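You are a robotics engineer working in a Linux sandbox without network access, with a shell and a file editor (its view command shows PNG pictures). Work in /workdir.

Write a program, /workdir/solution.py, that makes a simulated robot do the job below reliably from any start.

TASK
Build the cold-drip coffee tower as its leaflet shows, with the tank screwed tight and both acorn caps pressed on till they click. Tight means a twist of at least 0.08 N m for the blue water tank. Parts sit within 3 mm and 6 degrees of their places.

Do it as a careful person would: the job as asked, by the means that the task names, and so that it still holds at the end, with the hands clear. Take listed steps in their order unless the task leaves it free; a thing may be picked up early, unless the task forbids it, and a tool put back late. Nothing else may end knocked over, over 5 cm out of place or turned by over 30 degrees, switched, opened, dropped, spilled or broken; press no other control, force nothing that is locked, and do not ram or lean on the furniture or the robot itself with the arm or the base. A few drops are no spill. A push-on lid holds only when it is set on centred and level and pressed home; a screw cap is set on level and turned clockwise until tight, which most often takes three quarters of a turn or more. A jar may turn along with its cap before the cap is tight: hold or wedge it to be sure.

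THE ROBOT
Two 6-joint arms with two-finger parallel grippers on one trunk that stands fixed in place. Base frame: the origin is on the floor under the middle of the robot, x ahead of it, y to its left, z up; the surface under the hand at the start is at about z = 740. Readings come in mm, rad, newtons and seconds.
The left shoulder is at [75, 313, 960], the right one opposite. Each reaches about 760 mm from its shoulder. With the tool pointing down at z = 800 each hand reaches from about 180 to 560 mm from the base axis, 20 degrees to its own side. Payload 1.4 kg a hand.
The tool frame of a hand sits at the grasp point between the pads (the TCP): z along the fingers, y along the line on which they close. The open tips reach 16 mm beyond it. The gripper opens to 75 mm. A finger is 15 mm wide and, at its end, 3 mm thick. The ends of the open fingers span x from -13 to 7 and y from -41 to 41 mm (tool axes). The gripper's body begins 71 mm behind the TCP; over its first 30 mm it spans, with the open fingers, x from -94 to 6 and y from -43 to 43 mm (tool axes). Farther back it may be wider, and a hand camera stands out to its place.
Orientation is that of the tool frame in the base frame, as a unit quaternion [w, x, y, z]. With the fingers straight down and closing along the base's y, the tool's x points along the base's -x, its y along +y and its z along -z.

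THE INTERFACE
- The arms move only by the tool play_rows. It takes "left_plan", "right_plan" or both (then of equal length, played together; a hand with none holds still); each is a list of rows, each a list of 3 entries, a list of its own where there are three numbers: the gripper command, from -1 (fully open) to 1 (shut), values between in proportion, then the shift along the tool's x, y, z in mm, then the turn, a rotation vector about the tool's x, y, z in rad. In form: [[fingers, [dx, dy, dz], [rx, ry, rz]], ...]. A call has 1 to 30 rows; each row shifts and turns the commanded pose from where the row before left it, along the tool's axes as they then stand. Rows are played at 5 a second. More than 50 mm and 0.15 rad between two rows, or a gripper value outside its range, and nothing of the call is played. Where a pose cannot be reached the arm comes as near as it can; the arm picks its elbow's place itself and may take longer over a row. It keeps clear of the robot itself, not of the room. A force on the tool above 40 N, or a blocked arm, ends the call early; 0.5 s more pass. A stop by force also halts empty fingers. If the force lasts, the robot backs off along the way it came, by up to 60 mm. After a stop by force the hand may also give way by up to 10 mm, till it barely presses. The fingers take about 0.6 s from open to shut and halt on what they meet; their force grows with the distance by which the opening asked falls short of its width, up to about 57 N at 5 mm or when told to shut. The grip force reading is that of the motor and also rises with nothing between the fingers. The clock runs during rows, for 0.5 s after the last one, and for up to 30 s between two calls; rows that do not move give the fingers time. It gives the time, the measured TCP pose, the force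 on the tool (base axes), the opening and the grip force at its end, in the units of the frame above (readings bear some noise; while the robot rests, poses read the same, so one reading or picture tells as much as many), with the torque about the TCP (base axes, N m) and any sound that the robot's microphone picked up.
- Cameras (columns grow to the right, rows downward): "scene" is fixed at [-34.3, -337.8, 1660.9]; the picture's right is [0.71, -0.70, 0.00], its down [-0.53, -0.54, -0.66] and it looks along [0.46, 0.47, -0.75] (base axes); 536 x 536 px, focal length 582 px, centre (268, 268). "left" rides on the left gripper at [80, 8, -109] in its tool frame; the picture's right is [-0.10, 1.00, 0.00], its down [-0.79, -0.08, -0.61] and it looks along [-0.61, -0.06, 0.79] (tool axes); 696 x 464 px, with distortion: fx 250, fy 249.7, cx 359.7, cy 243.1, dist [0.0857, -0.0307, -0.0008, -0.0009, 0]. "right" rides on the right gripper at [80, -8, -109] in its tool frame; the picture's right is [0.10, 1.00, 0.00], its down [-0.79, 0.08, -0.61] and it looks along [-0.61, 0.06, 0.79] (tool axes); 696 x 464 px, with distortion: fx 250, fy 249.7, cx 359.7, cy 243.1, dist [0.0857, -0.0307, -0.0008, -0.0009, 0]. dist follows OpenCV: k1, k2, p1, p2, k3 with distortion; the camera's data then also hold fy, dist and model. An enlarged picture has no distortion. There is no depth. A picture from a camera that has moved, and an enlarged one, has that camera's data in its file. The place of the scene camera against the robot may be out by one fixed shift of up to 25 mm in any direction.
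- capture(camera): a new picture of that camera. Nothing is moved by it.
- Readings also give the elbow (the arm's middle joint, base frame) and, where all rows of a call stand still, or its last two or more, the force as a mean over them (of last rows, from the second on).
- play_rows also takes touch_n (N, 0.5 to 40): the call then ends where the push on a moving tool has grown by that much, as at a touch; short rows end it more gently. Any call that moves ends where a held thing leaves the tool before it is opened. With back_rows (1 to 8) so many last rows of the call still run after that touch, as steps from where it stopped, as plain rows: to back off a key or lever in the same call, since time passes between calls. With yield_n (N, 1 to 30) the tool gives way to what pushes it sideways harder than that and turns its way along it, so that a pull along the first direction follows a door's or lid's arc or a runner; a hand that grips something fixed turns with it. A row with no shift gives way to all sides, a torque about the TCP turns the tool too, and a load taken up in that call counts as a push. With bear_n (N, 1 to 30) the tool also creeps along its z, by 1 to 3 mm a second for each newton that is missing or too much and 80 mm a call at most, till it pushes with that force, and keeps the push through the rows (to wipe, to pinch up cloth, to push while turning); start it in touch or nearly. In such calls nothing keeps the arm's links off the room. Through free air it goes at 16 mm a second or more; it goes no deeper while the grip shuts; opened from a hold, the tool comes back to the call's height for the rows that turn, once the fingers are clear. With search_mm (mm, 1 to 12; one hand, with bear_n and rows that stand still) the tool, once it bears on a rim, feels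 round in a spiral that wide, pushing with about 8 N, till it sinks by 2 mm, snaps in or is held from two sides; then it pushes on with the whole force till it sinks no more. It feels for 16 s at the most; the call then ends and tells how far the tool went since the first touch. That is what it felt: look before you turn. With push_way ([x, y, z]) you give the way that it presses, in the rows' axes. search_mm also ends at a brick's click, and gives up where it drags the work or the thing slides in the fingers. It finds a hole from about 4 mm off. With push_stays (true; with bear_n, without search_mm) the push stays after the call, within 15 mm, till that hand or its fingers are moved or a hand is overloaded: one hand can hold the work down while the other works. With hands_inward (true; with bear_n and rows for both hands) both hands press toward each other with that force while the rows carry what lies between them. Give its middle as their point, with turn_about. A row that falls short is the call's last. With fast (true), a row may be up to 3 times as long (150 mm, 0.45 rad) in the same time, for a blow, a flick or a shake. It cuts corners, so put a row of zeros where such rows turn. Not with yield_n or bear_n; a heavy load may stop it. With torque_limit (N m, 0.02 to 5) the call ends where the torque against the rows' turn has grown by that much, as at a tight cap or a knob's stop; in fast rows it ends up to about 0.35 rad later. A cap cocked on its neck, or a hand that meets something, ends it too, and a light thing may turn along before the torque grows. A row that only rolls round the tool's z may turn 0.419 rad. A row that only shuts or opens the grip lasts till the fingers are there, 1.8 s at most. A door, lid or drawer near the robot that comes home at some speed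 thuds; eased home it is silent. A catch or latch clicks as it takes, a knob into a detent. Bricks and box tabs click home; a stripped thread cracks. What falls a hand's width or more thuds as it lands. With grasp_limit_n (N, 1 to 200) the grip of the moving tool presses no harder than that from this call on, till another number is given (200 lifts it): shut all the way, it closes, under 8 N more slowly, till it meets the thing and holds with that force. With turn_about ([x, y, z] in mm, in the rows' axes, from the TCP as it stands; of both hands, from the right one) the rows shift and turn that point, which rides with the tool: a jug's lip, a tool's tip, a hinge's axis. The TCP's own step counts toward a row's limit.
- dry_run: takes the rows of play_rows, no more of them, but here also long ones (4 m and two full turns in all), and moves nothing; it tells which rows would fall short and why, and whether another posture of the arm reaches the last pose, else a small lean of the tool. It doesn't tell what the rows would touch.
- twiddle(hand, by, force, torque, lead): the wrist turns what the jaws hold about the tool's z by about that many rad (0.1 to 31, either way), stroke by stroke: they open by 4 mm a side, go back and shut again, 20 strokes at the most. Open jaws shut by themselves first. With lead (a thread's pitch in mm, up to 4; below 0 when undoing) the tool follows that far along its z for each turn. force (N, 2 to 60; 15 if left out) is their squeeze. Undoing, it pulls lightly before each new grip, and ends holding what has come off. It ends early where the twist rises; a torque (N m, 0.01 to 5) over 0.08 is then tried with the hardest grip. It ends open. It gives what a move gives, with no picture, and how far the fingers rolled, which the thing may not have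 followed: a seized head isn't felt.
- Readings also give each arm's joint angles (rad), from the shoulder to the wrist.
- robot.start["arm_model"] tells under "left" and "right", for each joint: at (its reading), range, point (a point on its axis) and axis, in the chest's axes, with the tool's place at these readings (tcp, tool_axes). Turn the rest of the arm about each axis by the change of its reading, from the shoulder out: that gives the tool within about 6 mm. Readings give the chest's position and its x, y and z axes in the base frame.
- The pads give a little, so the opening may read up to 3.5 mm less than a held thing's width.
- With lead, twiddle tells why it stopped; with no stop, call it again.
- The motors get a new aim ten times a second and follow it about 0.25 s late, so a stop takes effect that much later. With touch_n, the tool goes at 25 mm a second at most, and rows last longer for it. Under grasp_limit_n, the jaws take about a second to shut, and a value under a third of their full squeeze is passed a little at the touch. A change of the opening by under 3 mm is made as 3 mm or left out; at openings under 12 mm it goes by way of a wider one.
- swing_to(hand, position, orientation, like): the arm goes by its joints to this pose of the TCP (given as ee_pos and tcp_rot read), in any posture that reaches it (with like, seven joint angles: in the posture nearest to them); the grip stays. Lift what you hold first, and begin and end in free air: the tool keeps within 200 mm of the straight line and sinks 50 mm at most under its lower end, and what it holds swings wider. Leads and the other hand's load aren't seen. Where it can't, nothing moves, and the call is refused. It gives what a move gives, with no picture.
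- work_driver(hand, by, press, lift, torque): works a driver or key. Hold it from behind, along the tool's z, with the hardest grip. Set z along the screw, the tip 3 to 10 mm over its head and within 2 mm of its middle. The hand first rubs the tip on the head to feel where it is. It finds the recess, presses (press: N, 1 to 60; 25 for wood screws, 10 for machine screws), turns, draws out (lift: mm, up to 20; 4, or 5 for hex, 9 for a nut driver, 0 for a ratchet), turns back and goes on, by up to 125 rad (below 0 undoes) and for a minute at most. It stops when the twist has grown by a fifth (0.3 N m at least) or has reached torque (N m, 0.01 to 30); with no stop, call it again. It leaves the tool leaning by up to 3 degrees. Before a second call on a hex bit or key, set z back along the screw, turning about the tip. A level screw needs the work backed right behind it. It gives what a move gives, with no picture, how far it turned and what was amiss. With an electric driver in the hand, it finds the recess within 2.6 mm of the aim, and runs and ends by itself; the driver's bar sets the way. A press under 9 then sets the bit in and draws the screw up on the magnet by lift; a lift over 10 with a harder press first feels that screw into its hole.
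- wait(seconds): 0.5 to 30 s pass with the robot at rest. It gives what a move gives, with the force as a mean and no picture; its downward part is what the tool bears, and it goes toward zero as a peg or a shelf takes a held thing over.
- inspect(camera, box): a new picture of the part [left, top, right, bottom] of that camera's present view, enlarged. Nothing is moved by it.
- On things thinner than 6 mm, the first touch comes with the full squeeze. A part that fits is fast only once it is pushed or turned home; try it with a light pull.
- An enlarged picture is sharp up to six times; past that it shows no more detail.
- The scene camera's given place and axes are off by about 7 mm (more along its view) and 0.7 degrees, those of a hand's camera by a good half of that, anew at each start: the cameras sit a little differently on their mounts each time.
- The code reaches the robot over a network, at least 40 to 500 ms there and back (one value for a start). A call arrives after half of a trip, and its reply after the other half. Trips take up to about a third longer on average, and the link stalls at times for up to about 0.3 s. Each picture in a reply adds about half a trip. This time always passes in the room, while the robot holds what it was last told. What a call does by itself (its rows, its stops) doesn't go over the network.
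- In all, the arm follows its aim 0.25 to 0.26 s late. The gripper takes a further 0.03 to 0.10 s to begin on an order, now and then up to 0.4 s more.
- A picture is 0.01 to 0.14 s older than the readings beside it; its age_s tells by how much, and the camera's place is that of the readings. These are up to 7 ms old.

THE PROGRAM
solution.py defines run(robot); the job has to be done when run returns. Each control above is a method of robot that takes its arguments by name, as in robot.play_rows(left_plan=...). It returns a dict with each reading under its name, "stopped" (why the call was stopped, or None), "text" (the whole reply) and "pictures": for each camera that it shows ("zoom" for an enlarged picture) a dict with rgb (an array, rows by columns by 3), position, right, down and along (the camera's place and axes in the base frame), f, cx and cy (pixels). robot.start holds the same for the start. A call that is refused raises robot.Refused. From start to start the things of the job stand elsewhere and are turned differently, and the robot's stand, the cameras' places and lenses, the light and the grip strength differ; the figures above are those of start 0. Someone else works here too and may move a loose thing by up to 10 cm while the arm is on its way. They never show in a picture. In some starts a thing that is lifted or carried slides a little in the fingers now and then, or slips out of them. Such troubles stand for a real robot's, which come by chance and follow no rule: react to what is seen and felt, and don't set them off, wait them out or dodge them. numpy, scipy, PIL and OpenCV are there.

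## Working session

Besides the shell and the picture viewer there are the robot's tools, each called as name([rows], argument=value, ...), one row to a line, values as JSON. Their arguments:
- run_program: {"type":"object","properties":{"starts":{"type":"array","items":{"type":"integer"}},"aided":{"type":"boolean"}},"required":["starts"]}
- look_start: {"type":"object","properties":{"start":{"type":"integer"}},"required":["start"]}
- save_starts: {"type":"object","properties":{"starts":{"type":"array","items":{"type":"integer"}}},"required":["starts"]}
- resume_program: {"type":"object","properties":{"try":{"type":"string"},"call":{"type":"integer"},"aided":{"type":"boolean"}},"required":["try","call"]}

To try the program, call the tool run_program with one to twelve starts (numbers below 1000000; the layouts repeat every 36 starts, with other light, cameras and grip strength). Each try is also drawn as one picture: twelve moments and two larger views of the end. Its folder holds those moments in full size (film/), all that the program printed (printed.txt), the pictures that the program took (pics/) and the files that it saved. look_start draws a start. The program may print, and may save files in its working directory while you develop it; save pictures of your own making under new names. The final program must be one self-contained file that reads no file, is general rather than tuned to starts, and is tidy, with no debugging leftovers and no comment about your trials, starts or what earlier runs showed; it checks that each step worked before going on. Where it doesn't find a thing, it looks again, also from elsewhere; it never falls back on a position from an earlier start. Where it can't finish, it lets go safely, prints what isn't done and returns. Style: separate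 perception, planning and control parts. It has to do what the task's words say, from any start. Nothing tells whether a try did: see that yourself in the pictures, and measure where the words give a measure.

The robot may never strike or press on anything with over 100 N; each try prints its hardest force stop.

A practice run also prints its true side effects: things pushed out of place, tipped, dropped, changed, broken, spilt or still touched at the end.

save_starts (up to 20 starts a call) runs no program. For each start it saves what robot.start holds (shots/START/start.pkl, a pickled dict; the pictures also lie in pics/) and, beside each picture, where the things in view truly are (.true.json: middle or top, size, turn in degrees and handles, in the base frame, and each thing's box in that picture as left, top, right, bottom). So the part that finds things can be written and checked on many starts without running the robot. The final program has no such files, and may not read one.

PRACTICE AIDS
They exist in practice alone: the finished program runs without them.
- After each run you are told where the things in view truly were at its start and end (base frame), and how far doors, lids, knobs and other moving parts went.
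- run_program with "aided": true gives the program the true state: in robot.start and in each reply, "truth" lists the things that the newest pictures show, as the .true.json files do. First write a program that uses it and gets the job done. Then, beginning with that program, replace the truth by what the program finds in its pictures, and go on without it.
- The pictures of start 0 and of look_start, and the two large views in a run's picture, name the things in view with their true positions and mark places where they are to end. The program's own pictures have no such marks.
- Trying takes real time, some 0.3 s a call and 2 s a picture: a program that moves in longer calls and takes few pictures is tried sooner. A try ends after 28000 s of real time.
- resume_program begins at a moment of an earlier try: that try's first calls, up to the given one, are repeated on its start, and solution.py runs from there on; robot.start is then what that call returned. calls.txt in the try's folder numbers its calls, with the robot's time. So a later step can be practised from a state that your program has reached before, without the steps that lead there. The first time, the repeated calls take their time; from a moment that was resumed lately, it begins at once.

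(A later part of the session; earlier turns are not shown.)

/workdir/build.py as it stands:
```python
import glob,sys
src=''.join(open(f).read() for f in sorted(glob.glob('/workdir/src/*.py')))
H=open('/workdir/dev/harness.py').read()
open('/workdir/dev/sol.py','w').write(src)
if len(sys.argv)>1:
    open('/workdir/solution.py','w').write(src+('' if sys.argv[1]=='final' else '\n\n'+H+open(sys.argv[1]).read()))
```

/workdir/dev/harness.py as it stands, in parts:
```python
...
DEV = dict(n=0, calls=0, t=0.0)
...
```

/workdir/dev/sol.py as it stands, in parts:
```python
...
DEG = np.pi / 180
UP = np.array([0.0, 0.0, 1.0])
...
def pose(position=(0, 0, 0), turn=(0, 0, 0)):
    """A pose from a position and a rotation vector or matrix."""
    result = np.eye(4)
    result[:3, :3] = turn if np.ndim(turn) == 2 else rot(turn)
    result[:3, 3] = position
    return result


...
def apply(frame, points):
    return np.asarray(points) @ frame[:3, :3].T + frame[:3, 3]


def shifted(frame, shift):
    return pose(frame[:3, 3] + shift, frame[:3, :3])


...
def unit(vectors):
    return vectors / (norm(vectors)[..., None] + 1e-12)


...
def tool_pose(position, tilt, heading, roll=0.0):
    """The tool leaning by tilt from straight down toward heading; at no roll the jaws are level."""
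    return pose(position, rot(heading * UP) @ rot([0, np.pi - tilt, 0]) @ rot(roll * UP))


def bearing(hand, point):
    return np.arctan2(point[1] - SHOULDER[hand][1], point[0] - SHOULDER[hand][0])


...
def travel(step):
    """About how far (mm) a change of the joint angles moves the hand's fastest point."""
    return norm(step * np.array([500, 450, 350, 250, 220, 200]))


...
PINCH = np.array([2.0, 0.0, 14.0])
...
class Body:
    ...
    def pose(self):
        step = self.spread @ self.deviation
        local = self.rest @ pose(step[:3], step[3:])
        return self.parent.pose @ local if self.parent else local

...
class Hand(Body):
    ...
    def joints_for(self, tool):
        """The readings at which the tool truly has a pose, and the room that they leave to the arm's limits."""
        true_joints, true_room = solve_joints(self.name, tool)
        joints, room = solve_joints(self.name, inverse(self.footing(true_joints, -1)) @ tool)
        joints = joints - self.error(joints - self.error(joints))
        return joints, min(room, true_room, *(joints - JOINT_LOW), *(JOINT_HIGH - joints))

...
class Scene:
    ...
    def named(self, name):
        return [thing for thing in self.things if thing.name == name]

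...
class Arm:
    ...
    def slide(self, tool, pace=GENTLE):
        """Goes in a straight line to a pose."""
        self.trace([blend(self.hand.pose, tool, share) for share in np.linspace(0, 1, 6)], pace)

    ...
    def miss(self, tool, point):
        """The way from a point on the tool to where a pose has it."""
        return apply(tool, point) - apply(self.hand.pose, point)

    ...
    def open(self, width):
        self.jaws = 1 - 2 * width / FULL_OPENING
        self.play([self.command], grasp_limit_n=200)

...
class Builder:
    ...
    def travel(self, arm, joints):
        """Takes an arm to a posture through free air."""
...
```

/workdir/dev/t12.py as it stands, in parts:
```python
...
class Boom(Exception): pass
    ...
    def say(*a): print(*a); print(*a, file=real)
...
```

```bash
cd /workdir && cat src/50_planning.py && cat dev/t1.py && cat dev/harness.py
```

```text
# ======================================================================================
# Planning: grips, postures and paths that keep clear of the scene
# ======================================================================================

STANDOFF, LIFT, HOVER = 55.0, 50.0, 22.0


def backed_off(tool, distance=STANDOFF):
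    return tool @ pose((0, 0, -distance))


def open_width(thing):
    return min(PARTS[thing.name].width + 2 * PARTS[thing.name].gap, FULL_OPENING)


def tip_height(name, grip):
    """How high over a part's foot the fingertips end with a grip on it."""
    return min(apply(grip, FINGERS[side][0].skin + (0, side * PARTS[name].width / 2, 0))[:, 2].min() for side in FINGERS)


def drop_height(name, grip):
    """How far above its seat a part has to be let go because the fingers can't follow it."""
    return max(PARTS[name].rim + 1 - tip_height(name, grip), 0.0)


class Station(NamedTuple):
    """A place at which a thing is taken or let go."""
    frame: np.ndarray
    rise: float  # how far the thing goes straight up from there
    period: float = 0.0  # the thing may be turned there by multiples of this; 0 if any turn will do
    in_tower: bool = False


class Planner:
    """Plans for one hand in the scene as it stands; bodies to ignore are no obstacles."""
    LEAST_ROOM = 0.05
    WIDE_BERTH, ARM_MARGIN = 25.0, 35.0
    RAISED = np.array([-0.1, 1.35, 0.9])

    def __init__(self, scene, hand, ignore=()):
        self.scene, self.hand = scene, hand
        self.load = [apply(inverse(hand.pose) @ thing.pose, thing.shape.skin)
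                     for thing in scene.held_by(hand) if thing not in ignore]
        self.obstacles = scene.fixtures + [(thing.shape, thing.pose) for thing in scene.things
                                           if thing.parent is not hand and thing not in ignore]
        other = scene.hands[OTHER[hand.name]]
        if other not in ignore:
            self.avoid(other)

    def avoid(self, hand, margin=ARM_MARGIN):
        self.obstacles += [(Padded(shape, margin), frame) for shape, frame in hand.solids()]

    def skin(self, joints, opening=None):
        """Points all over the arm and its load."""
        hand = self.hand.at(joints, opening)
        return np.vstack([apply(frame, shape.skin) for shape, frame in hand.solids()]
                         + [apply(hand.pose, points) for points in self.load])

    def gaps(self, points, extra=()):
        """How far each point is from the nearest obstacle, up to a wide berth."""
        gaps = np.full(len(points), self.WIDE_BERTH)
        low, high = points.min(axis=0), points.max(axis=0)
        for shape, frame in [*self.obstacles, *extra]:
            centre = apply(frame, (shape.low + shape.high) / 2)
            half = np.abs(frame[:3, :3]) @ (shape.high - shape.low) / 2 + self.WIDE_BERTH
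            if np.all(centre + half > low) and np.all(centre - half < high):
                near = np.nonzero(np.all(np.abs(points - centre) < half, axis=1))[0]
                gaps[near] = np.minimum(gaps[near], shape.distance(apply(inverse(frame), points[near])))
        return gaps

    def is_roomy(self, joints):
        return self.gaps(self.skin(joints)).min() >= self.WIDE_BERTH

    def strain(self, tools):
        """What it costs the arm to take all these poses; infinite if it can't."""
        joints, rooms = zip(*map(self.hand.joints_for, tools))
        if min(rooms) < self.LEAST_ROOM:
            return np.inf
        return 60 * max(0.22 - min(rooms), 0) ** 2 + 0.6 * (joints[0][4] - np.pi / 2) ** 2 + 0.25 * joints[0][5] ** 2

    def crowding(self, tool, opening, extra):
        """What it costs that the open hand comes near other things on its way to a pose; infinite if it touches."""
        cost = 0.0
        for distance in (0, STANDOFF / 2, STANDOFF):
            points = self.skin(self.hand.joints_for(backed_off(tool, distance))[0], opening)
            wanted = np.clip(0.13 * (norm(points - apply(tool, PINCH)) - opening / 2), 1.5, 20)
            share = np.min(self.gaps(points, extra) / wanted)
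            if share < 0.3:
                return np.inf
            cost = max(cost, 8 * max(1 - share, 0) ** 2)
        return cost

    def best_turn(self, thing, grip, station):
        """The cost and the tool's pose for the turn of a thing at a station that suits a grip best."""
        top = station.frame[:3, 3] + station.rise * UP
        frame = shifted(station.frame, station.in_tower * (drop_height(thing.name, grip) + 1) * UP)
        extra = [] if thing.parent is self.hand else [(thing.shape, frame)]
        turns = np.arange(0, 6.28, station.period or 12 * DEG)
        tools = np.array([frame @ pose(turn=angle * UP) @ grip for angle in turns])
        tools = tools[solve_joints(self.hand.name, tools)[1] > -0.15]
        strains = [self.strain([tool, shifted(tool, top - frame[:3, 3]), backed_off(tool)]) for tool in tools]
        best = (np.inf, None)
        for index in np.argsort(strains):
            if strains[index] < best[0]:
                cost = strains[index] + self.crowding(tools[index], open_width(thing), extra)
                best = min(best, (cost, tools[index]), key=lambda option: option[0])
        return best

    def best_grip(self, thing, destination=None):
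        """The tool's pose for taking a thing so that it can be brought to a station; None if there is none."""
        best = (np.inf, None)
        for cost, grip in sorted(grips_for(thing.name), key=lambda option: option[0]):
            if cost < best[0]:
                taking, tool = self.best_turn(thing, grip, Station(thing.pose, LIFT, PARTS[thing.name].period))
                cost += taking
                if destination and cost < best[0]:
                    cost += self.best_turn(thing, grip, destination)[0]
                best = min(best, (cost, tool), key=lambda option: option[0])
        return best[1]

    def free_spots(self, thing):
        """Stations on the table with room around them for a thing, the roomiest and nearest to the left arm first."""
        spots = np.array(list(itertools.product(range(360, 600, 20), range(-140, 640, 20), [TABLE_Z + 8.0])))
        room = np.min([shape.distance(apply(inverse(frame), spots)) for shape, frame in self.obstacles[1:]], axis=0)
        room -= thing.shape.radius
        merits = np.minimum(room, 40) - 0.1 * norm(spots - SHOULDER["left"]) - 0.1 * norm(spots - thing.position)
        return [Station(pose(spots[index] - 8 * UP), LIFT) for index in np.argsort(-merits) if room[index] > 12]

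    def hook(self, shelf, pull):
        """The pose in which the shut fingertips reach into a shelf's middle hole to draw it along; None if there is none."""
        best = (np.inf, None)
        for tilt, swing in itertools.product(np.arange(20, 56, 5) * DEG, np.arange(-30, 31, 10) * DEG):
            tool = tool_pose(shelf.position + 3 * UP, tilt, bearing(self.hand.name, shelf.position) + swing) @ pose((-5, 0, -16))
            cost = self.strain([tool, shifted(tool, 30 * UP), shifted(tool, pull)]) + tilt ** 2
            if cost < best[0]:
                cost += sum(self.crowding(shifted(tool, share * pull), 0, []) for share in (0, 0.5, 1))
                best = min(best, (cost, tool), key=lambda option: option[0])
        return best[1]

    def swing(self, thing, way):
        """How far the hand can circle a thing that it holds, counter-clockwise (way 1) or clockwise (-1)."""
        angle = 0.0
        while abs(angle) < 100 * DEG:
            tool = turned(self.hand.pose, (angle + way * 5 * DEG) * UP, thing.position)
            if self.strain([tool, backed_off(tool, 30)]) > 2 or self.crowding(tool, open_width(thing), []) > 1:
                break
            angle += way * 5 * DEG
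        return angle

    def path(self, goal):
        """The shortest of some ways by raised postures to the goal's joints that keeps its distance."""
        ends = (self.hand.joints, goal)
        tips = [forward(self.hand.name, joints)[:3, 3] for joints in ends]
        slack = [self.gaps(self.skin(joints)).min() for joints in ends]

        @functools.cache
        def margin(first, last):
            least = np.inf
            for joints in np.linspace(first, last, int(travel(np.subtract(last, first)) / 25) + 2):
                tip = forward(self.hand.name, joints)[:3, 3]
                wanted = min(self.WIDE_BERTH, *(0.7 * gap - 1 + 0.15 * norm(tip - end) for gap, end in zip(slack, tips)))
                least = min(least, self.gaps(self.skin(joints)).min() - wanted)
                if least < -10:
                    break
            return least

        def detours(joints):
            raised = np.r_[joints[0], self.RAISED, joints[4:]]
            return ([joints + share * (raised - joints) for share in (0, 0.25, 0.55, 1)]
                    + [joints - [0, angle, 0, 0, 0, 0] for angle in (0.1, 0.22, 0.4)])

        routes = [[ends[0], first, last, goal] for first, last in itertools.product(*map(detours, ends))]
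        best = (-10.0, None)
        for route in sorted(routes, key=lambda route: sum(map(travel, np.diff(route, axis=0)))):
            least = min(margin(tuple(first), tuple(last)) for first, last in zip(route, route[1:]))
            best = max(best, (least, route[1:]), key=lambda option: option[0])
            if least >= 0:
                break
        return best[1]

    def watch_post(self, points, screens, other_eye):
        """The joints from which this hand's camera best sees the points, across the sight of another eye."""
        centre, options = points.mean(axis=0), []
        for swing, dip, distance in itertools.product(np.arange(-60, 61, 15) * DEG, np.array([15, 28, 40]) * DEG, (270, 340, 430)):
            heading = bearing(self.hand.name, centre) + swing
            eye = centre - distance * tool_pose(centre, np.pi / 2 - dip, heading)[:3, 2]
            tool = tool_pose(eye, 57 * DEG - dip, heading) @ pose(-self.hand.mount[:3, 3])
            alike = unit(eye - centre) @ unit(other_eye - centre)
            cost = self.strain([tool]) + 3 * alike ** 2 + distance / 300 - dip
            if np.isfinite(cost):
                options.append((cost + 4 * hidden(points, eye, screens).mean(), self.hand.joints_for(tool)[0]))
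        options.sort(key=lambda option: option[0])
        return next((joints for _, joints in options if self.is_roomy(joints)), None)


def grips_for(name):
    """Ways to hold a part: what each costs, and the tool's pose in the part's frame.

    The jaws close level, but a board may also be pinched by two opposite edges, with the hand leaning across it.
    """
    part, board = PARTS[name], isinstance(SHAPES[name], Plate)
    tilts = np.arange(-45, 46, 15) if board else np.arange(10, 81, 5)
    leans = np.array([0, -7, 7, -13, 13] if board else [0]) * DEG
    headings = np.arange(0, part.period, 15 * DEG) if part.period and not board else [0.0]
    for tilt, lean, heading, (rank, tips) in itertools.product(tilts * DEG, leans, headings, enumerate(part.tips)):
        grip = pose(turn=(lean, 0, 0)) @ tool_pose((0, 0, 0), tilt, heading) @ pose(-PINCH)
        lowest = min(apply(grip, FINGERS[side][0].skin + (0, side * part.width / 2, 0))[:, 2].min() for side in FINGERS)
        if bool(lean) == (tips < -3):
            yield 1.5 * tilt ** 2 + 3 * abs(lean) + 0.3 * rank, shifted(grip, (tips - lowest) * UP)
_run = run
def run(robot):
    real = sys.stdout; sys.stdout = open('out.txt', 'w', buffering=1); os.makedirs('L', exist_ok=True)
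    robot = Rec(robot); _run(robot)
    print(*[l[:110] for l in open('out.txt').read().split('\n') if l.startswith(('Trying', 'Stopped', 'Not done', 'The tower'))][-4:], sep='\n', file=real)
# appended to the program in development
import sys, os, pickle, time, traceback
sys.path.insert(0, '/workdir/dev')
import lib0
cv2.setNumThreads(1)
np.set_printoptions(precision=1, suppress=True, linewidth=220)
DEV = dict(n=0, calls=0, t=0.0)
class Rec(lib0.Rec):
    def _put(s, name, kw, r):
        DEV['calls'] += name != 'start'; DEV['t'] = r.get('time_s', DEV['t'])
        if r.get('truth'): DEV['truth'] = r['truth']
        extra = [l for l in r.get('text', '').split('\n') if l and not l.startswith(('left', 'right', 'chest', 'time', 'head'))]
        if name not in ('inspect', 'start', 'capture') and (extra or r.get('stopped')): print('   TEXT', DEV['calls'], r.get('stopped'), extra)
        super()._put(name, kw, r)
def overlay(view, outlines):
    im = np.ascontiguousarray(view.image[..., ::-1])
    for o in outlines:
        if o.view is view:
            for a, k in zip(o.project()[0], o.matches()):
                if np.all(np.abs(a) < 5000): cv2.circle(im, (int(a[0]*16), int(a[1]*16)), 14, (0,255,0) if k else (0,0,255), -1, cv2.LINE_AA, 4)
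    return im[::-1, ::-1]
def six(T): return np.r_[T[:3, 3], rotvec(T) / DEG]
def dump(obj, name):
    import types
    mod = sys.modules.setdefault('sol', types.ModuleType('sol'))
    for k, v in list(globals().items()):
        if isinstance(v, type) and v.__module__ in (__name__, 'sol'): v.__module__ = 'sol'; setattr(mod, k, v)
    class P(pickle.Pickler):
        def persistent_id(s, o):
            if isinstance(o, (Lathe, Plate)): return next((k for k, v in SHAPES.items() if v is o), None)
    with open(name, 'wb') as f: P(f).dump(obj)
def undump(name):
    class U(pickle.Unpickler):
        def persistent_load(s, k): return SHAPES[k]
        def find_class(s, m, n): return globals()[n] if m == 'sol' else super().find_class(m, n)
    return U(open(name, 'rb')).load()
def wrap(cls, name):
    def deco(f):
        old = getattr(cls, name); setattr(cls, name, lambda *a, **k: f(old, *a, **k))
    return deco
@wrap(Eyes, 'close_up')
def _(old, self, *a, **k):
    v = old(self, *a, **k); DEV.setdefault('views', []).append((v, DEV['calls'])); return v
@wrap(Eyes, 'look')
def _(old, self, hands, points, groups, *a, **k):
    DEV['n'] += 1; DEV['views'] = []; t = time.process_time(); thing = groups[-1][-1]; before = thing.pose
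    dump((self.scene, hands, points, groups), 'L/%03d.pkl' % DEV['n'])
    fit = old(self, hands, points, groups, *a, **k)
    line = '  look %d c%d t%.0f cpu%.1f %s sup %.2f moved %s' % (DEV['n'], DEV['calls'], DEV['t'], time.process_time() - t, thing.name[:7], fit.support(thing), np.r_[thing.position - before[:3, 3], rotvec(thing.pose @ inverse(before)) / DEG])
    if len(groups) > 1:
        line += ' tower ' + ' '.join('%d' % (100 * fit.support(b)) for b in groups[0])
        if DEV.get('step'): line += ' off seat %s tilt %.1f' % (thing.position - self.scene.seat(*DEV['step'])[0][:3, 3], tilt_of(thing.pose) / DEG)
    line += ' hand ' + ' '.join('%.1f' % norm(h.deviation) for h in hands)
    print(line)
    cv2.imwrite('L/%03d.jpg' % DEV['n'], np.hstack([cv2.resize(overlay(v, fit.outlines), (696, 464)) for v, _ in DEV['views']]))
    pickle.dump([(c, v.nominal_focal, v.centre) for v, c in DEV['views']], open('L/%03d.views' % DEV['n'], 'wb'))
    return fit
@wrap(Arm, 'steer')
def _(old, self, tool, point, *a, **k):
    c = DEV['calls']; r = old(self, tool, point, *a, **k)
    print('   steer', DEV['calls'] - c, r, apply(self.hand.pose, point) - apply(tool, point), 'rot', rotvec(self.hand.pose @ inverse(tool)) / DEG); return r
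@wrap(Arm, 'lower')
def _(old, self, tool, point, *a, **k):
    c = DEV['calls']; DEV['trail'] = []; r = old(self, tool, point, *a, **k)
    print('   lower', DEV['calls'] - c, r, ' '.join('%.1f,%.1f,%.1f' % tuple(-m) for m in DEV['trail'] + [self.miss(tool, point)]), 'rot', rotvec(self.hand.pose @ inverse(tool)) / DEG); return r
@wrap(Arm, 'correction')
def _(old, self, shift, point, tool):
    DEV.setdefault('trail', []).append(self.miss(tool, point)); return old(self, shift, point, tool)
@wrap(Builder, 'stroke')
def _(old, self, arm, tool, foot, span, near, idle):
    DEV['tw'] = []; i = np.median(idle[-20:] or [0.1]); r = old(self, arm, tool, foot, span, near, idle)
    print('   twists c%d span %.0f idle %.0f' % (DEV['calls'], span / DEG, 100 * i), *DEV['tw'], r, *self.sounds); return r
@wrap(Arm, 'twist')
def _(old, self):
    r = old(self); s, b = (truth('square'), truth('base')) if 'truth' in DEV else (None, None)
    DEV['tw'].append('%.0f' % (100 * r) + ('/%d' % ((s['yaw'] - b['yaw'] + 90) % 180 - 90) if s and b else '')); return r
@wrap(Builder, 'build')
def _(old, self, step):
    DEV['step'] = step; print('STEP', step)
    try: r = old(self, step)
    except Exception: fail(); raise
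    checkpoint(self, STEPS.index(step)); return r
@wrap(Builder, 'survey')
def _(old, self):
    try: r = old(self)
    except Exception: fail(); raise
    checkpoint(self, 'survey'); return r
@wrap(Builder, 'press_home')
def _(old, self, arm, *a, **k):
    DEV['trail'] = []; r = old(self, arm, *a, **k)
    print('   press', bool(self.sounds), 3 * len(DEV['trail']), 'N', self.sounds, ' '.join('%.1f,%.1f,%.1f' % tuple(-m) for m in DEV['trail'][1:])); return r
@wrap(Arm, 'call')
def _(old, self, *a, **k):
    self.robot.tag = dict(h=self.hand.name, before=self.command, where=[f.name for f in traceback.extract_stack()[-14:] if f.name not in ('_', '<lambda>')]); return old(self, *a, **k)
@wrap(Arm, 'shut')
def _(old, self, *a, **k):
    p = self.hand.pose; r = old(self, *a, **k); T = self.hand.pose
    print('   shut', self.hand.name, self.hand.opening, 'tilt %.0f head %.0f' % (np.arccos(-T[2,2]) / DEG, np.arctan2(T[1,2], T[0,2]) / DEG), 'hand moved', six(inverse(p) @ T)); return r
def begin(robot, state=None):
    sys.stdout = open('out.txt', 'w', buffering=1); os.makedirs('L', exist_ok=True)
    robot = Rec(robot); B = Builder(robot)
    if state:
        scene, arms, B.left_by, B.taken_at = undump(state); B.hands = scene.hands; B.scene = B.eyes.scene = scene
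        for n, arm in B.arms.items():
            arm.hand, arm.hands = B.hands[n], list(B.hands.values()); arm.command, arm.jaws, arm.in_step = arms[n]
    return B
def checkpoint(B, name):
    dump((B.scene, {n: (a.command, a.jaws, a.in_step) for n, a in B.arms.items()}, B.left_by, B.taken_at), 'L/state_%s.pkl' % name); print('CHECKPOINT', name, 'call', DEV['calls'], 't', DEV['t'], 'cpu %.0f' % time.process_time(), 'rss', __import__('resource').getrusage(0).ru_maxrss // 1024, time.strftime('%H:%M'))
def fail():
    e = sys.exc_info()[1]; print('FAIL', repr(e), [(f.name, f.lineno) for f in traceback.extract_tb(e.__traceback__) if f.name not in ('_', '<lambda>')])
def begin_at(robot, run, look, call, hand='left', jaws=1.0):
    robot.start['pictures'] = {h: robot.capture(camera=h)['pictures'][h] for h in HANDS}
    B = begin(robot); L = lib0.load('/workdir/runs/' + run)
    scene = undump('/workdir/runs/%s/L/%03d.pkl' % (run, look))[0]; B.hands = scene.hands; B.scene = B.eyes.scene = scene
    for n, arm in B.arms.items():
        arm.hand, arm.hands = B.hands[n], list(B.hands.values()); arm.hand.read(robot.start)
        arm.command = next((e['tag']['before'] for e in L[call + 1:] if e['name'] != 'inspect' and e['tag']['h'] == n), arm.hand.joints)
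    B.arms[hand].jaws = jaws
    return B
def truth(name): return next((t for t in DEV['truth'] if name in t['name']), None)
```

```bash
cd /workdir && cat dev/t12.py && cat dev/acts.py | cut -c1-240 && cat dev/variants.txt
```

```text
def job():
    import fcntl
    with open('/workdir/dev/variants.txt', 'r+') as f:
        fcntl.flock(f, fcntl.LOCK_EX); lines = f.read().split('\n'); f.seek(0); f.truncate(); f.write('\n'.join(lines[1:]))
    return lines[0]
BEDS = {'52': ('053_start52', 123, 876), '54': ('053_start54', 132, 970)}
class Boom(Exception): pass
def run(robot):
    real = sys.stdout; code = job(); bed = BEDS[os.getcwd().split('start')[-1]]; B = begin_at(robot, *bed); S = B.scene; arm = B.arms['left']
    DEV['truth'] = robot.start['truth']; step = DEV['step'] = ('tank', 0); tank = S.tower[step]; rng = np.random.default_rng(2)
    st = dict(i=-1, T=DEV['truth'], off=np.zeros(3), free=False)
    def say(*a): print(*a); print(*a, file=real)
    def rim(): return np.array(truth('valve')['centre']) + st['off']
    def chk(label):
        A, C = ({t['name']: t for t in T if 'post' not in t['name'] and 'cap' not in t['name'] and not (st['free'] and 'valve' in t['name'])} for T in (st['T'], DEV['truth'])); st['T'] = DEV['truth']
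        j = max(abs((A[k]['yaw'] - C[k]['yaw'] + 180) % 360 - 180) for k in A if k in C), max(norm(np.subtract(A[k]['centre'], C[k]['centre'])) for k in A if k in C)
        print('G', st['i'], label, apply(inverse(arm.hand.pose), rim()), '%d/%d' % j, arm.hand.opening, *['%d,%d,%d/%d/%d' % (*truth(n)['centre'], truth(n)['yaw'], truth(n)['tilt']) for n in ('valve', 'base') if truth(n)])
        if j[0] > 9 or j[1] > 15 or B.sounds:
            say('JOLT', st['i'], label, '%d/%d' % j, *B.sounds)
            if j[1] > 15 or B.sounds: raise Boom
    def look():
        h = -B.look_at_tower(arm, tank, step)[2]; st['off'] = tank.position + 60.7 * UP - truth('valve')['centre']; return h
    def head(): return bearing('left', rim()) - 10 * DEG
    def target(tilt=35, below=20, dh=0, fwd=0): return tool_pose(rim() - below * UP + fwd * rot((head() + dh * DEG) * UP)[:, 0], tilt * DEG, head() + dh * DEG) @ pose(-PINCH)
    def cycles(n, turn=15, harsh=0.7, squeeze=15, **g):
        for i in range(n):
            st['i'] = i; tool = target(**g); arm.steer(tool, PINCH, 1.0, 2.0, tries=2); chk('steer'); arm.shut(squeeze); chk('shut')
            if not arm.grips(56.1): say('NO GRIP', i); raise Boom
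            a = rng.uniform(0, 7); d = np.array([5 * np.cos(a), 5 * np.sin(a), rng.uniform(-6, 1)]) * harsh
            goal = shifted(turned(tool, -rng.uniform(0, turn) * DEG * UP, rim()), d)
            arm.follow([arm.command + arm.hand.joints_for(goal)[0] - arm.hand.joints_for(tool)[0]], 36); chk('move'); arm.open(75); chk('open')
        say('NONE in', n)
    def transfer(between=None, **g):
        t0 = next(t for t in lib0.load('/workdir/runs/' + bed[0])[0]['r']['truth'] if 'valve' in t['name']); st['free'] = True
        if g: arm.steer(target(**g), PINCH, 1.0, 2.0, tries=2); arm.shut(15)
        chk('take'); top = apply(inverse(arm.hand.pose), truth('valve')['centre'] + 65 * UP); arm.slide(shifted(arm.hand.pose, 55 * UP)); chk('lift')
        if between: between(); B.sounds.clear(); st['T'] = DEV['truth']
        def goal(h, k=0):
            v = truth('valve'); c = np.array(v['centre']); turn = wrapped((t0['yaw'] - v['yaw']) * DEG, np.pi / 2) + k * np.pi / 2
            return shifted(turned(arm.hand.pose, turn * UP + (v['tilt'] > 1) * np.cross(unit(apply(arm.hand.pose, top) - c), UP), c), t0['centre'] - c + h * UP)
        tool = max((goal(60, k) for k in range(4)), key=lambda T: arm.hand.joints_for(T)[1])
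        S.forget(tank); S.forget(S.tower[('valve', 0)]); B.rest(B.arms['right'])
        arm.slide(shifted(tool, 190 * UP), 30); arm.slide(tool, 30)
        for attempt in range(4):
            for h in (45, 36, 25, 10, 0)[2 * bool(attempt):]: arm.lower(goal(h), apply(inverse(arm.hand.pose), truth('valve')['centre']), t0['centre'][2] + 22); chk('lower')
            if truth('valve')['centre'][2] < 776: break
            arm.slide(goal(30))
        arm.ease(); arm.open(75); chk('put'); st['free'] = False; say('put', truth('valve')['centre'], t0['centre'])
    exec(open('/workdir/dev/acts.py').read(), env := {**globals(), **locals()})
    try:
        if code.startswith('look()'): exec(code, env); return
        arm.nudge(rng.uniform(-1, 1, 3), PINCH, arm.hand.pose); arm.shut(4); arm.open(75); chk('first'); look()
        h0 = np.arctan2(arm.hand.pose[1, 2], arm.hand.pose[0, 2])
        arm.trace([turned(arm.hand.pose, a * UP, tank.position) for a in np.linspace(0, head() - h0, 10)], Arm.BRISK)
        exec(code, env)
    except Boom: pass
    except Exception as e: fail(); say('EXC', st['i'], str(e)[-130:])
def stir(n, excess=5, tilt=35, depth=12, pace=8):
    arm.slide(shifted(arm.hand.pose, 45 * UP)); arm.shut(10)
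    tool = tool_pose(rim() - depth * UP, tilt * DEG, head()) @ pose((-7, 0, -16))
    skin = np.vstack([apply(tool, FINGERS[s][0].skin) for s in FINGERS]) - rim(); skin = skin[skin[:, 2] < 0] * LEVEL
    centre = (skin.max(0) + skin.min(0)) / 2; tool = shifted(tool, -centre); skin -= centre
    arm.steer(shifted(tool, 22 * UP), PINCH, 2, 3); arm.steer(tool, PINCH, 2, 1.5); chk('in')
    for i in range(n):
        for q in range(4):
            st['i'] = (i, q); ways = [rot(-a * UP)[:, 0] for a in np.linspace(q, q + 1, 8) * np.pi / 2]
            arm.trace([shifted(tool, u * (25.2 + excess - (skin @ u).max())) for u in ways], pace); chk('stir')
        if i % 2 == 1 or i == n - 1: arm.slide(tool); say('orbit', i, 'height %.1f' % look())
def wiggle(n, squeeze=15, **g):
    tool = target(**g); arm.steer(tool, PINCH, 1.0, 2.0, tries=2); arm.shut(squeeze); chk('shut'); tool = arm.hand.pose; r = rim()
    for i in range(n):
        st['i'] = i; tools = [arm.hand.pose]
        for k in range(4): tools.append(shifted(turned(tool, rng.uniform(-5, 5) * DEG * UP, r), [*rng.uniform(-2, 2, 2), (3, -2)[k % 2]]))
        arm.trace([blend(a, b, s) for a, b in zip(tools, tools[1:]) for s in (0.1, 0.5, 0.9)], 5); chk('wiggle')
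    say('NONE in wiggles', n)
def pluck(n, reach=4):
    arm.slide(backed_off(arm.hand.pose)); best = []
    for end in (1, -1):
        post = S.tower[('socket post', end)]; P = Planner(S, arm.hand, [B.hands['right']])
        for tilt in (55, 65, 75, 85):
            for dh in range(-60, 61, 15):
                T = tool_pose(post.position + 38 * UP, tilt * DEG, bearing('left', post.position) + dh * DEG) @ pose(-PINCH); c = P.strain([T, backed_off(T)])
                if c < 5: best.append((c + P.crowding(T, 34, []), tilt, dh, end, T))
    c, tilt, dh, end, tool = min(best, key=lambda o: o[0]); say('pluck', '%.1f' % c, tilt, dh, end)
    arm.jaws = 1 - 2 * 34 / 75; B.go(arm, arm.hand.joints_for(backed_off(tool))[0])
    post = S.tower[('socket post', end)]; B.eyes.look([arm.hand], apply(post.pose, post.shape.skin), [[p for p in S.tower.values() if p.name not in BURIED]])
    tool = tool_pose(post.position + 38 * UP, tilt * DEG, bearing('left', post.position) + dh * DEG) @ pose(-PINCH)
    for i in range(n):
        st['i'] = i; arm.steer(tool, PINCH, 1.0, 2.0, tries=1); chk('steer'); arm.shut(15); chk('shut')
        if not arm.grips(18): say('NO GRIP', i); raise Boom
        a = rng.uniform(0, 7); goal = shifted(tool, (reach * np.cos(a), reach * np.sin(a), 0))
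        arm.follow([arm.command + arm.hand.joints_for(goal)[0] - arm.hand.joints_for(tool)[0]], 36); chk('move'); arm.open(34); chk('open')
    say('NONE in plucks', n)
def topple(far=42):
    top = arm.hand.pose; u = S.tower[BASE].pose[:3, 1]; u = u * np.sign(u[0])
    arm.shut(40); arm.slide(shifted(top, -75 * u)); arm.slide(shifted(top, -75 * u - 115 * UP)); arm.slide(shifted(top, far * u - 125 * UP), 8); say('pushed', truth('square')['centre'], truth('square')['tilt'], truth('base')['tilt']); arm.s
def pace(label, n=3, seconds=3):
    out = []
    for i in range(n):
        t = time.time(); arm.call('wait', seconds=seconds); out.append('%.2f' % ((time.time() - t) / seconds))
    say('pace', label, *out)
def sham():
    top = arm.hand.pose; u = S.tower[BASE].pose[:3, 1]; u = u * np.sign(u[0])
    arm.shut(40); arm.slide(shifted(top, -75 * u)); arm.slide(shifted(top, -75 * u - 115 * UP)); arm.slide(shifted(top, -175 * u - 125 * UP), 8); arm.slide(shifted(top, -75 * u)); arm.slide(shifted(top, -40 * u)); pace('off')
def stroke(first=35, last=-35):
    arm.trace([target(dh=a) for a in np.linspace(0, first, 10)], Arm.BRISK); tool = target(dh=first); arm.steer(tool, PINCH, 1.0, 2.0, tries=3); chk('steer'); arm.shut(15); chk('shut0')
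    foot = apply(inverse(tool), rim() - 60.7 * UP); n = int(abs(first - last) / 15) + 1; arm.bear(3, foot, tool)
    for _ in range(n): tool = arm.turn((last - first) * DEG / n, foot, tool)
    arm.ease(); st['T'] = DEV['truth']; arm.open(75); chk('open0'); say('stroke done, height %.1f' % look())
    arm.trace([target(dh=a) for a in np.linspace(last, 0, 10)], Arm.BRISK)
def visit(act, *a):
    home = arm.hand.pose; arm.slide(backed_off(home)); high = shifted(backed_off(home), 170 * UP); arm.slide(high, 30)
    act(*a)
    arm.slide(high, 30); arm.slide(backed_off(home), 30); arm.slide(home); B.sounds.clear(); st['T'] = DEV['truth']
def uncrown(back=False):
    shelf = S.tower[('square-hole shelf', 0)]
    tool = Planner(S, arm.hand, [*S.tower.values(), B.hands['right']]).best_grip(shelf)
    arm.slide(backed_off(tool), 30); arm.steer(tool, PINCH, 1.2, 1.5, tries=4); arm.shut(35); say('shelf', arm.hand.opening); pace('shelf held', 2)
    if back:
        arm.slide(shifted(tool, 6 * UP)); arm.slide(tool); down = tool
    else:
        up = shifted(tool, 75 * UP); arm.slide(up); down = shifted(tool, (420, 130, TABLE_Z + 86) - shelf.position); pace('top in air', 2)
        arm.slide(shifted(down, (up[2, 3] - down[2, 3]) * UP), 20); arm.slide(shifted(down, 8 * UP), 20); arm.slide(shifted(down, -3 * UP), 4); pace('top on table', 2)
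    arm.ease(); arm.shut(3); arm.open(75); arm.slide(backed_off(down)); arm.slide(shifted(backed_off(down), (1060 - backed_off(down)[2, 3]) * UP), 30); say('left', truth('square')['centre'], truth('square')['tilt'], *B.sounds)
def knock():
    shelf = S.tower[('square-hole shelf', 0)]; u = S.tower[BASE].pose[:3, 1]; u = u * np.sign(u[0])
    tool = tool_pose(shelf.position, 40 * DEG, np.arctan2(u[1], u[0])) @ pose(-PINCH)
    arm.slide(shifted(tool, -70 * u + 50 * UP), 30); arm.slide(shifted(tool, -50 * u)); arm.slide(shifted(tool, 95 * u), 8); arm.slide(shifted(tool, -60 * u + 80 * UP), 20)
    pace('knocked', 3); say('left', truth('square')['centre'], truth('square')['tilt'], *B.sounds)
def dropit():
    shelf = S.tower[('square-hole shelf', 0)]
    tool = Planner(S, arm.hand, [*S.tower.values(), B.hands['right']]).best_grip(shelf)
    arm.slide(backed_off(tool), 30); arm.steer(tool, PINCH, 1.2, 1.5, tries=4); arm.shut(35); say('shelf', arm.hand.opening)
    up = shifted(tool, 75 * UP); arm.slide(up); down = shifted(tool, (400, 170, TABLE_Z + 200) - shelf.position)
    arm.slide(shifted(down, (up[2, 3] - down[2, 3]) * UP), 20); arm.slide(turned(down, 0.4 * shelf.pose[:3, 0], down[:3, 3]), 20)
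    arm.open(75); arm.slide(shifted(down, 90 * UP), 30); pace('dropped', 3); say('left', truth('square')['centre'], truth('square')['tilt'], *B.sounds)
def tap(who, point):
    a = B.arms[who]; tool = max((tool_pose(point, t * DEG, bearing(who, point)) @ pose((-5, 0, -16)) for t in (15, 30, 45, 60)), key=lambda T: min(a.hand.joints_for(T)[1], 0.2))
    a.jaws = 1.0; B.travel(a, a.hand.joints_for(shifted(tool, 50 * UP))[0]); a.slide(shifted(tool, -12 * UP), 8); a.slide(shifted(tool, (4, 4, -12)), 8); say('tap', '%.0f' % a.miss(tool, PINCH)[2]); a.slide(shifted(tool, 50 * UP))
def taps():
    tap('right', apply(S.named('rack')[0].pose, (0, 0, 22))); B.rest(B.arms['right']); st['T'] = DEV['truth']
def rub():
    tool = target(); arm.steer(tool, PINCH, 1.0, 2.0, tries=2); arm.shut(2); chk('shut'); z = arm.hand.pose[2, 3]
    arm.slide(shifted(turned(tool, 0.15 * tool[:3, 1], apply(tool, PINCH)), -22 * UP), 5); say('rub %.0f' % (arm.hand.pose[2, 3] - z)); chk('rub'); arm.ease(); arm.open(75); chk('open')
def droplid():
    a = B.arms['right']; lid = S.named('lid')[0]; tool = Planner(S, a.hand, [lid, arm.hand]).best_grip(lid); a.jaws = 0.0
    B.travel(a, a.hand.joints_for(backed_off(tool))[0]); a.steer(tool, PINCH, 1.5, 1.5, tries=4); a.shut(25); a.slide(shifted(tool, 200 * UP), 30); a.open(75); a.call('wait', seconds=2); say('lid', truth('lid') and truth('lid')['centre'], *
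```

```bash
cd /workdir && cat >> dev/acts.py <<'EOF'
def holdrack():
    who = 'right'; point = apply(S.named('rack')[0].pose, (0, 0, 22))
    a = B.arms[who]; tool = max((tool_pose(point, t * DEG, bearing(who, point)) @ pose((-5, 0, -16)) for t in (15, 30, 45, 60)), key=lambda T: min(a.hand.joints_for(T)[1], 0.2))
    a.jaws = 1.0; B.travel(a, a.hand.joints_for(shifted(tool, 50 * UP))[0]); a.slide(shifted(tool, -16 * UP), 8); say('on rack', '%.0f' % a.miss(tool, PINCH)[2]); st['T'] = DEV['truth']
def leaf(point=(753, 359, 820)):
    point = np.array(point, float); n = unit(np.array([0.85, 0.15, -0.5]))
    tool = max((tool_pose(point, t * DEG, bearing('left', point)) @ pose((-5, 0, -16)) for t in (55, 65, 75)), key=lambda T: min(arm.hand.joints_for(shifted(T, 14 * n))[1], 0.2))
    arm.jaws = 1.0; far = shifted(tool, -40 * n); high = shifted(far, (-120, 0, 250))
    arm.slide(high, 30); arm.slide(far, 30); arm.slide(shifted(tool, 14 * n), 6); say('leaf', arm.miss(tool, PINCH) @ n); arm.slide(far); arm.slide(high, 30); arm.open(75)
EOF
echo "look(); holdrack(); arm.nudge(rng.uniform(-1, 1, 3), PINCH, arm.hand.pose); arm.shut(4); arm.open(75); st['T'] = DEV['truth']; h0 = np.arctan2(arm.hand.pose[1, 2], arm.hand.pose[0, 2]); arm.trace([turned(arm.hand.pose, a * UP, tank.position) for a in np.linspace(0, head() - h0, 10)], Arm.BRISK); cycles(14, turn=8)" > dev/variants.txt
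python3 build.py dev/t12.py
```

```text
(no output)
```

resume_program(try="053_start54", call=970, aided=true)

```text
start 54: the program ran to its end; ended at 1281 s after 14 calls; force stops 0; side effects: tower rack is still touched; picture: runs/085_start54/film.png
truly, at the start (base frame, mm): tower base middle [563.0, 202.0, 753.0], turned -118.0 degrees; cork pad middle [372.0, 606.0, 756.0], turned -123.0 degrees; small carafe middle [345.0, 517.0, 770.0], turned -95.0 degrees; carafe funnel middle [365.0, 393.0, 750.0], turned -83.0 degrees; two-pin post middle [621.0, 12.0, 809.0], turned -86.0 degrees; two-pin post middle [625.0, -48.0, 809.0], turned -86.0 degrees; round-hole shelf middle [493.0, 477.0, 757.0], turned -77.0 degrees; brass collar middle [412.0, 312.0, 747.0], turned -100.0 degrees; amber brew cup middle [370.0, 220.0, 770.0], turned -97.0 degrees; stemmed filter middle [414.0, 136.0, 765.0], turned -88.0 degrees; drip dish middle [383.0, 56.0, 747.0], turned -94.0 degrees; socket post middle [629.0, -108.0, 798.0], turned -86.0 degrees; socket post middle [633.0, -168.0, 798.0], turned -86.0 degrees; square-hole shelf middle [584.0, 498.0, 757.0], turned -77.0 degrees; drip valve middle [507.0, -16.0, 772.0], turned -106.0 degrees; tank lid middle [460.0, -222.0, 752.0], turned -89.0 degrees
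truly, at the end (base frame, mm): tower base middle [563.0, 202.0, 753.0], turned -118.0 degrees; cork pad middle [563.0, 202.0, 754.0], turned -166.0 degrees; small carafe middle [563.0, 203.0, 789.0], turned -144.0 degrees; carafe funnel middle [449.0, 362.0, 750.0], turned 152.0 degrees; two-pin post middle [593.0, 258.0, 813.0], turned -61.0 degrees; two-pin post middle [532.0, 146.0, 813.0], turned -86.0 degrees; round-hole shelf middle [562.0, 203.0, 855.0], turned -118.0 degrees; brass collar middle [562.0, 203.0, 860.0], turned -103.0 degrees; amber brew cup middle [562.0, 203.0, 874.0], turned -74.0 degrees; stemmed filter middle [563.0, 203.0, 873.0], turned 0.0 degrees; drip dish middle [564.0, 204.0, 909.0], turned -33.0 degrees; socket post middle [529.0, 292.0, 773.0], turned -143.0 degrees; socket post middle [468.0, 180.0, 773.0], turned -144.0 degrees; square-hole shelf middle [465.0, 255.0, 768.0], turned -119.0 degrees; drip valve middle [462.0, 256.0, 768.0], turned -118.0 degrees; tank lid middle [460.0, -222.0, 752.0], turned -89.0 degrees
on rack 1
JOLT 0 shut 153/213
```

```bash
cd /workdir && cut -c1-200 runs/085_start54/out.txt | head -20; echo "look(); transfer(); visit(leaf); look0 = 0; cycles(16, turn=8)" > dev/variants.txt; grep -l "transfer" runs/08[0-4]*/*.txt | head; history | tail -1; ls runs/084_start54 | head -20; head -30 runs/084_start54/out.txt | cut -c1-200
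```

```text
  look 1 c2 t1256 cpu3.2 tank sup 0.51 moved [ 0.  -0.4 -1.2 -0.5  0.1 -0.1] tower 0 0 0 0 0 0 0 0 0 0 73 90 46 91 69 off seat [ 0.1 -0.3  2. ] tilt 0.5 hand 1.2 2.0
on rack 1
   shut left 55.5 tilt 41 head -61 hand moved [ 0.6 -1.2 -0.7  0.2  0.3 -0.1]
   steer 3 False [0.2 0.4 0.2] rot [ 0.1  0.3 -0.2]
G 0 steer [-9.2 -0.4 -2.3] 0/0 75.0 562,202,948/-121/0 563,202,753/-118/0
   TEXT 12 None ['heard: thud, thud']
   shut left 0.0 tilt 35 head -21 hand moved [-0.9 -1.2 -0.5  0.1 -0.3 -0. ]
G 0 shut [187.2  14.9  81.3] 153/213 0.0 462,256,768/-118/90 563,202,753/-118/0
JOLT 0 shut 153/213
runs/081_start54/out.txt
L
calls.txt
film
film.png
log.pkl
out.txt
pics
printed.txt
solution.py
  look 1 c2 t1256 cpu3.5 tank sup 0.49 moved [-0.  -0.2 -1.3 -0.4  0.1 -0.1] tower 0 0 0 0 0 0 0 0 0 0 73 90 51 91 70 off seat [ 0.  -0.2  1.9] tilt 0.4 hand 1.2 2.0
G -1 take [-11.6  -0.2  -5.5] 0/0 55.2 563,202,948/-121/1 563,202,753/-118/0
G -1 lift [-15.1  -2.4  -3.9] 0/0 55.2 562,201,990/-121/1 563,202,753/-118/0
   lower 1 True -6.0,10.0,7.0 -5.5,9.6,0.5 rot [0.3 0.3 0.9]
G -1 lower [-9.5  0.5 -7.6] 0/0 55.2 502,-6,817/-105/2 563,202,753/-118/0
   lower 7 True -5.0,10.0,9.0 -3.3,5.6,8.8 1.5,1.4,10.8 1.7,1.2,9.7 1.1,0.2,7.3 0.4,-0.6,3.8 0.6,-0.7,2.2 -1.2,0.2,-0.6 rot [ 0.5  0.5 -0. ]
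G -1 lower [-11.3  -0.8  -5.5] 0/0 55.2 506,-16,807/-106/1 563,202,753/-118/0
   lower 5 True -1.0,-0.0,10.0 -1.0,0.3,6.0 0.5,-0.9,5.1 0.3,-0.4,2.5 0.6,-0.6,1.3 -0.6,0.1,-2.5 rot [-0.   0.1 -0.1]
G -1 lower [-11.4  -1.3  -6.2] 0/0 55.2 506,-16,795/-106/1 563,202,753/-118/0
   lower 6 True -1.0,-0.0,13.0 -0.9,0.3,8.3 -0.8,0.1,5.4 -0.2,0.1,4.2 0.8,-0.8,2.8 -0.4,-0.3,0.6 0.0,0.4,-2.4 rot [ 0.3  0.2 -0.2]
G -1 lower [-11.5  -1.5  -6.6] 0/0 55.2 507,-16,780/-106/1 563,202,753/-118/0
   lower 5 True -0.0,-0.0,8.0 0.7,-0.3,7.8 0.4,-0.0,4.0 -0.4,0.4,0.7 0.1,0.0,0.5 0.5,-0.5,0.1 rot [-0.1  0.  -0. ]
G -1 lower [-11.5  -1.   -6.5] 0/0 55.2 508,-16,772/-106/1 563,202,753/-118/0
G -1 put [-11.2  -0.9  -6. ] 0/0 75.0 508,-16,772/-106/0 563,202,753/-118/0
put [508.0, -16.0, 772.0] [507.0, -16.0, 772.0]
   steer 3 True [ 0.6 -0.2 -1.1] rot [-0.2  0.1 -0.1]
   shut left 48.0 tilt 20 head 22 hand moved [-0.1 -0.   0.5  0.2  0.1  0. ]
shelf 48.0
   TEXT 43 None ['heard: thud']
pace dropped 0.77 0.86 0.81
left [467.0, 146.0, 764.0] 80
   steer 3 False [ 0.4  0.  -0.4] rot [ 0.1 -0.1 -0. ]
G 0 steer [-9.5 -0.2 -2.8] 0/0 75.0 508,-16,772/-106/0 563,202,753/-118/0
   shut left 54.5 tilt 35 head -45 hand moved [ 1.2 -1.2  0.6  0.1  0.5 -0.2]
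G 0 shut [  3.3   0.9 -15.6] 17/18 54.5 495,-3,774/-89/7 563,202,753/-118/0
JOLT 0 shut 17/18
```

resume_program(try="053_start54", call=970, aided=true)

```text
start 54: the program ran to its end; ended at 1273 s after 9 calls; force stops 0; side effects: tower tank is still touched; tower top does not stay where it was left; tower upper1 does not stay where it was left; tower cap0 does not stay where it was left; tower cap1 does not stay where it was left; tower upper0 does not stay where it was left; picture: runs/086_start54/film.png
truly, at the start (base frame, mm): tower base middle [563.0, 202.0, 753.0], turned -118.0 degrees; cork pad middle [372.0, 606.0, 756.0], turned -123.0 degrees; small carafe middle [345.0, 517.0, 770.0], turned -95.0 degrees; carafe funnel middle [365.0, 393.0, 750.0], turned -83.0 degrees; two-pin post middle [621.0, 12.0, 809.0], turned -86.0 degrees; two-pin post middle [625.0, -48.0, 809.0], turned -86.0 degrees; round-hole shelf middle [493.0, 477.0, 757.0], turned -77.0 degrees; brass collar middle [412.0, 312.0, 747.0], turned -100.0 degrees; amber brew cup middle [370.0, 220.0, 770.0], turned -97.0 degrees; stemmed filter middle [414.0, 136.0, 765.0], turned -88.0 degrees; drip dish middle [383.0, 56.0, 747.0], turned -94.0 degrees; socket post middle [629.0, -108.0, 798.0], turned -86.0 degrees; socket post middle [633.0, -168.0, 798.0], turned -86.0 degrees; square-hole shelf middle [584.0, 498.0, 757.0], turned -77.0 degrees; drip valve middle [507.0, -16.0, 772.0], turned -106.0 degrees; tank lid middle [460.0, -222.0, 752.0], turned -89.0 degrees
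truly, at the end (base frame, mm): tower base middle [563.0, 202.0, 753.0], turned -118.0 degrees; cork pad middle [563.0, 202.0, 754.0], turned -166.0 degrees; small carafe middle [563.0, 203.0, 789.0], turned -144.0 degrees; carafe funnel middle [458.0, 306.0, 750.0], turned -55.0 degrees; two-pin post middle [530.0, 153.0, 814.0], turned -82.0 degrees; round-hole shelf middle [560.0, 214.0, 856.0], turned -120.0 degrees; brass collar middle [559.0, 215.0, 861.0], turned -106.0 degrees; amber brew cup middle [558.0, 216.0, 875.0], turned -79.0 degrees; stemmed filter middle [558.0, 217.0, 874.0], turned -40.0 degrees; drip dish middle [554.0, 218.0, 906.0], turned -48.0 degrees; socket post middle [545.0, 295.0, 869.0], turned -13.0 degrees; socket post middle [526.0, 176.0, 913.0], turned -29.0 degrees; square-hole shelf middle [534.0, 248.0, 927.0], turned -99.0 degrees; drip valve middle [482.0, 1.0, 809.0], turned -112.0 degrees; tank lid middle [460.0, -222.0, 752.0], turned -89.0 degrees; acorn cap middle [543.0, 313.0, 919.0], turned -39.0 degrees
JOLT -1 lower 21/58
```

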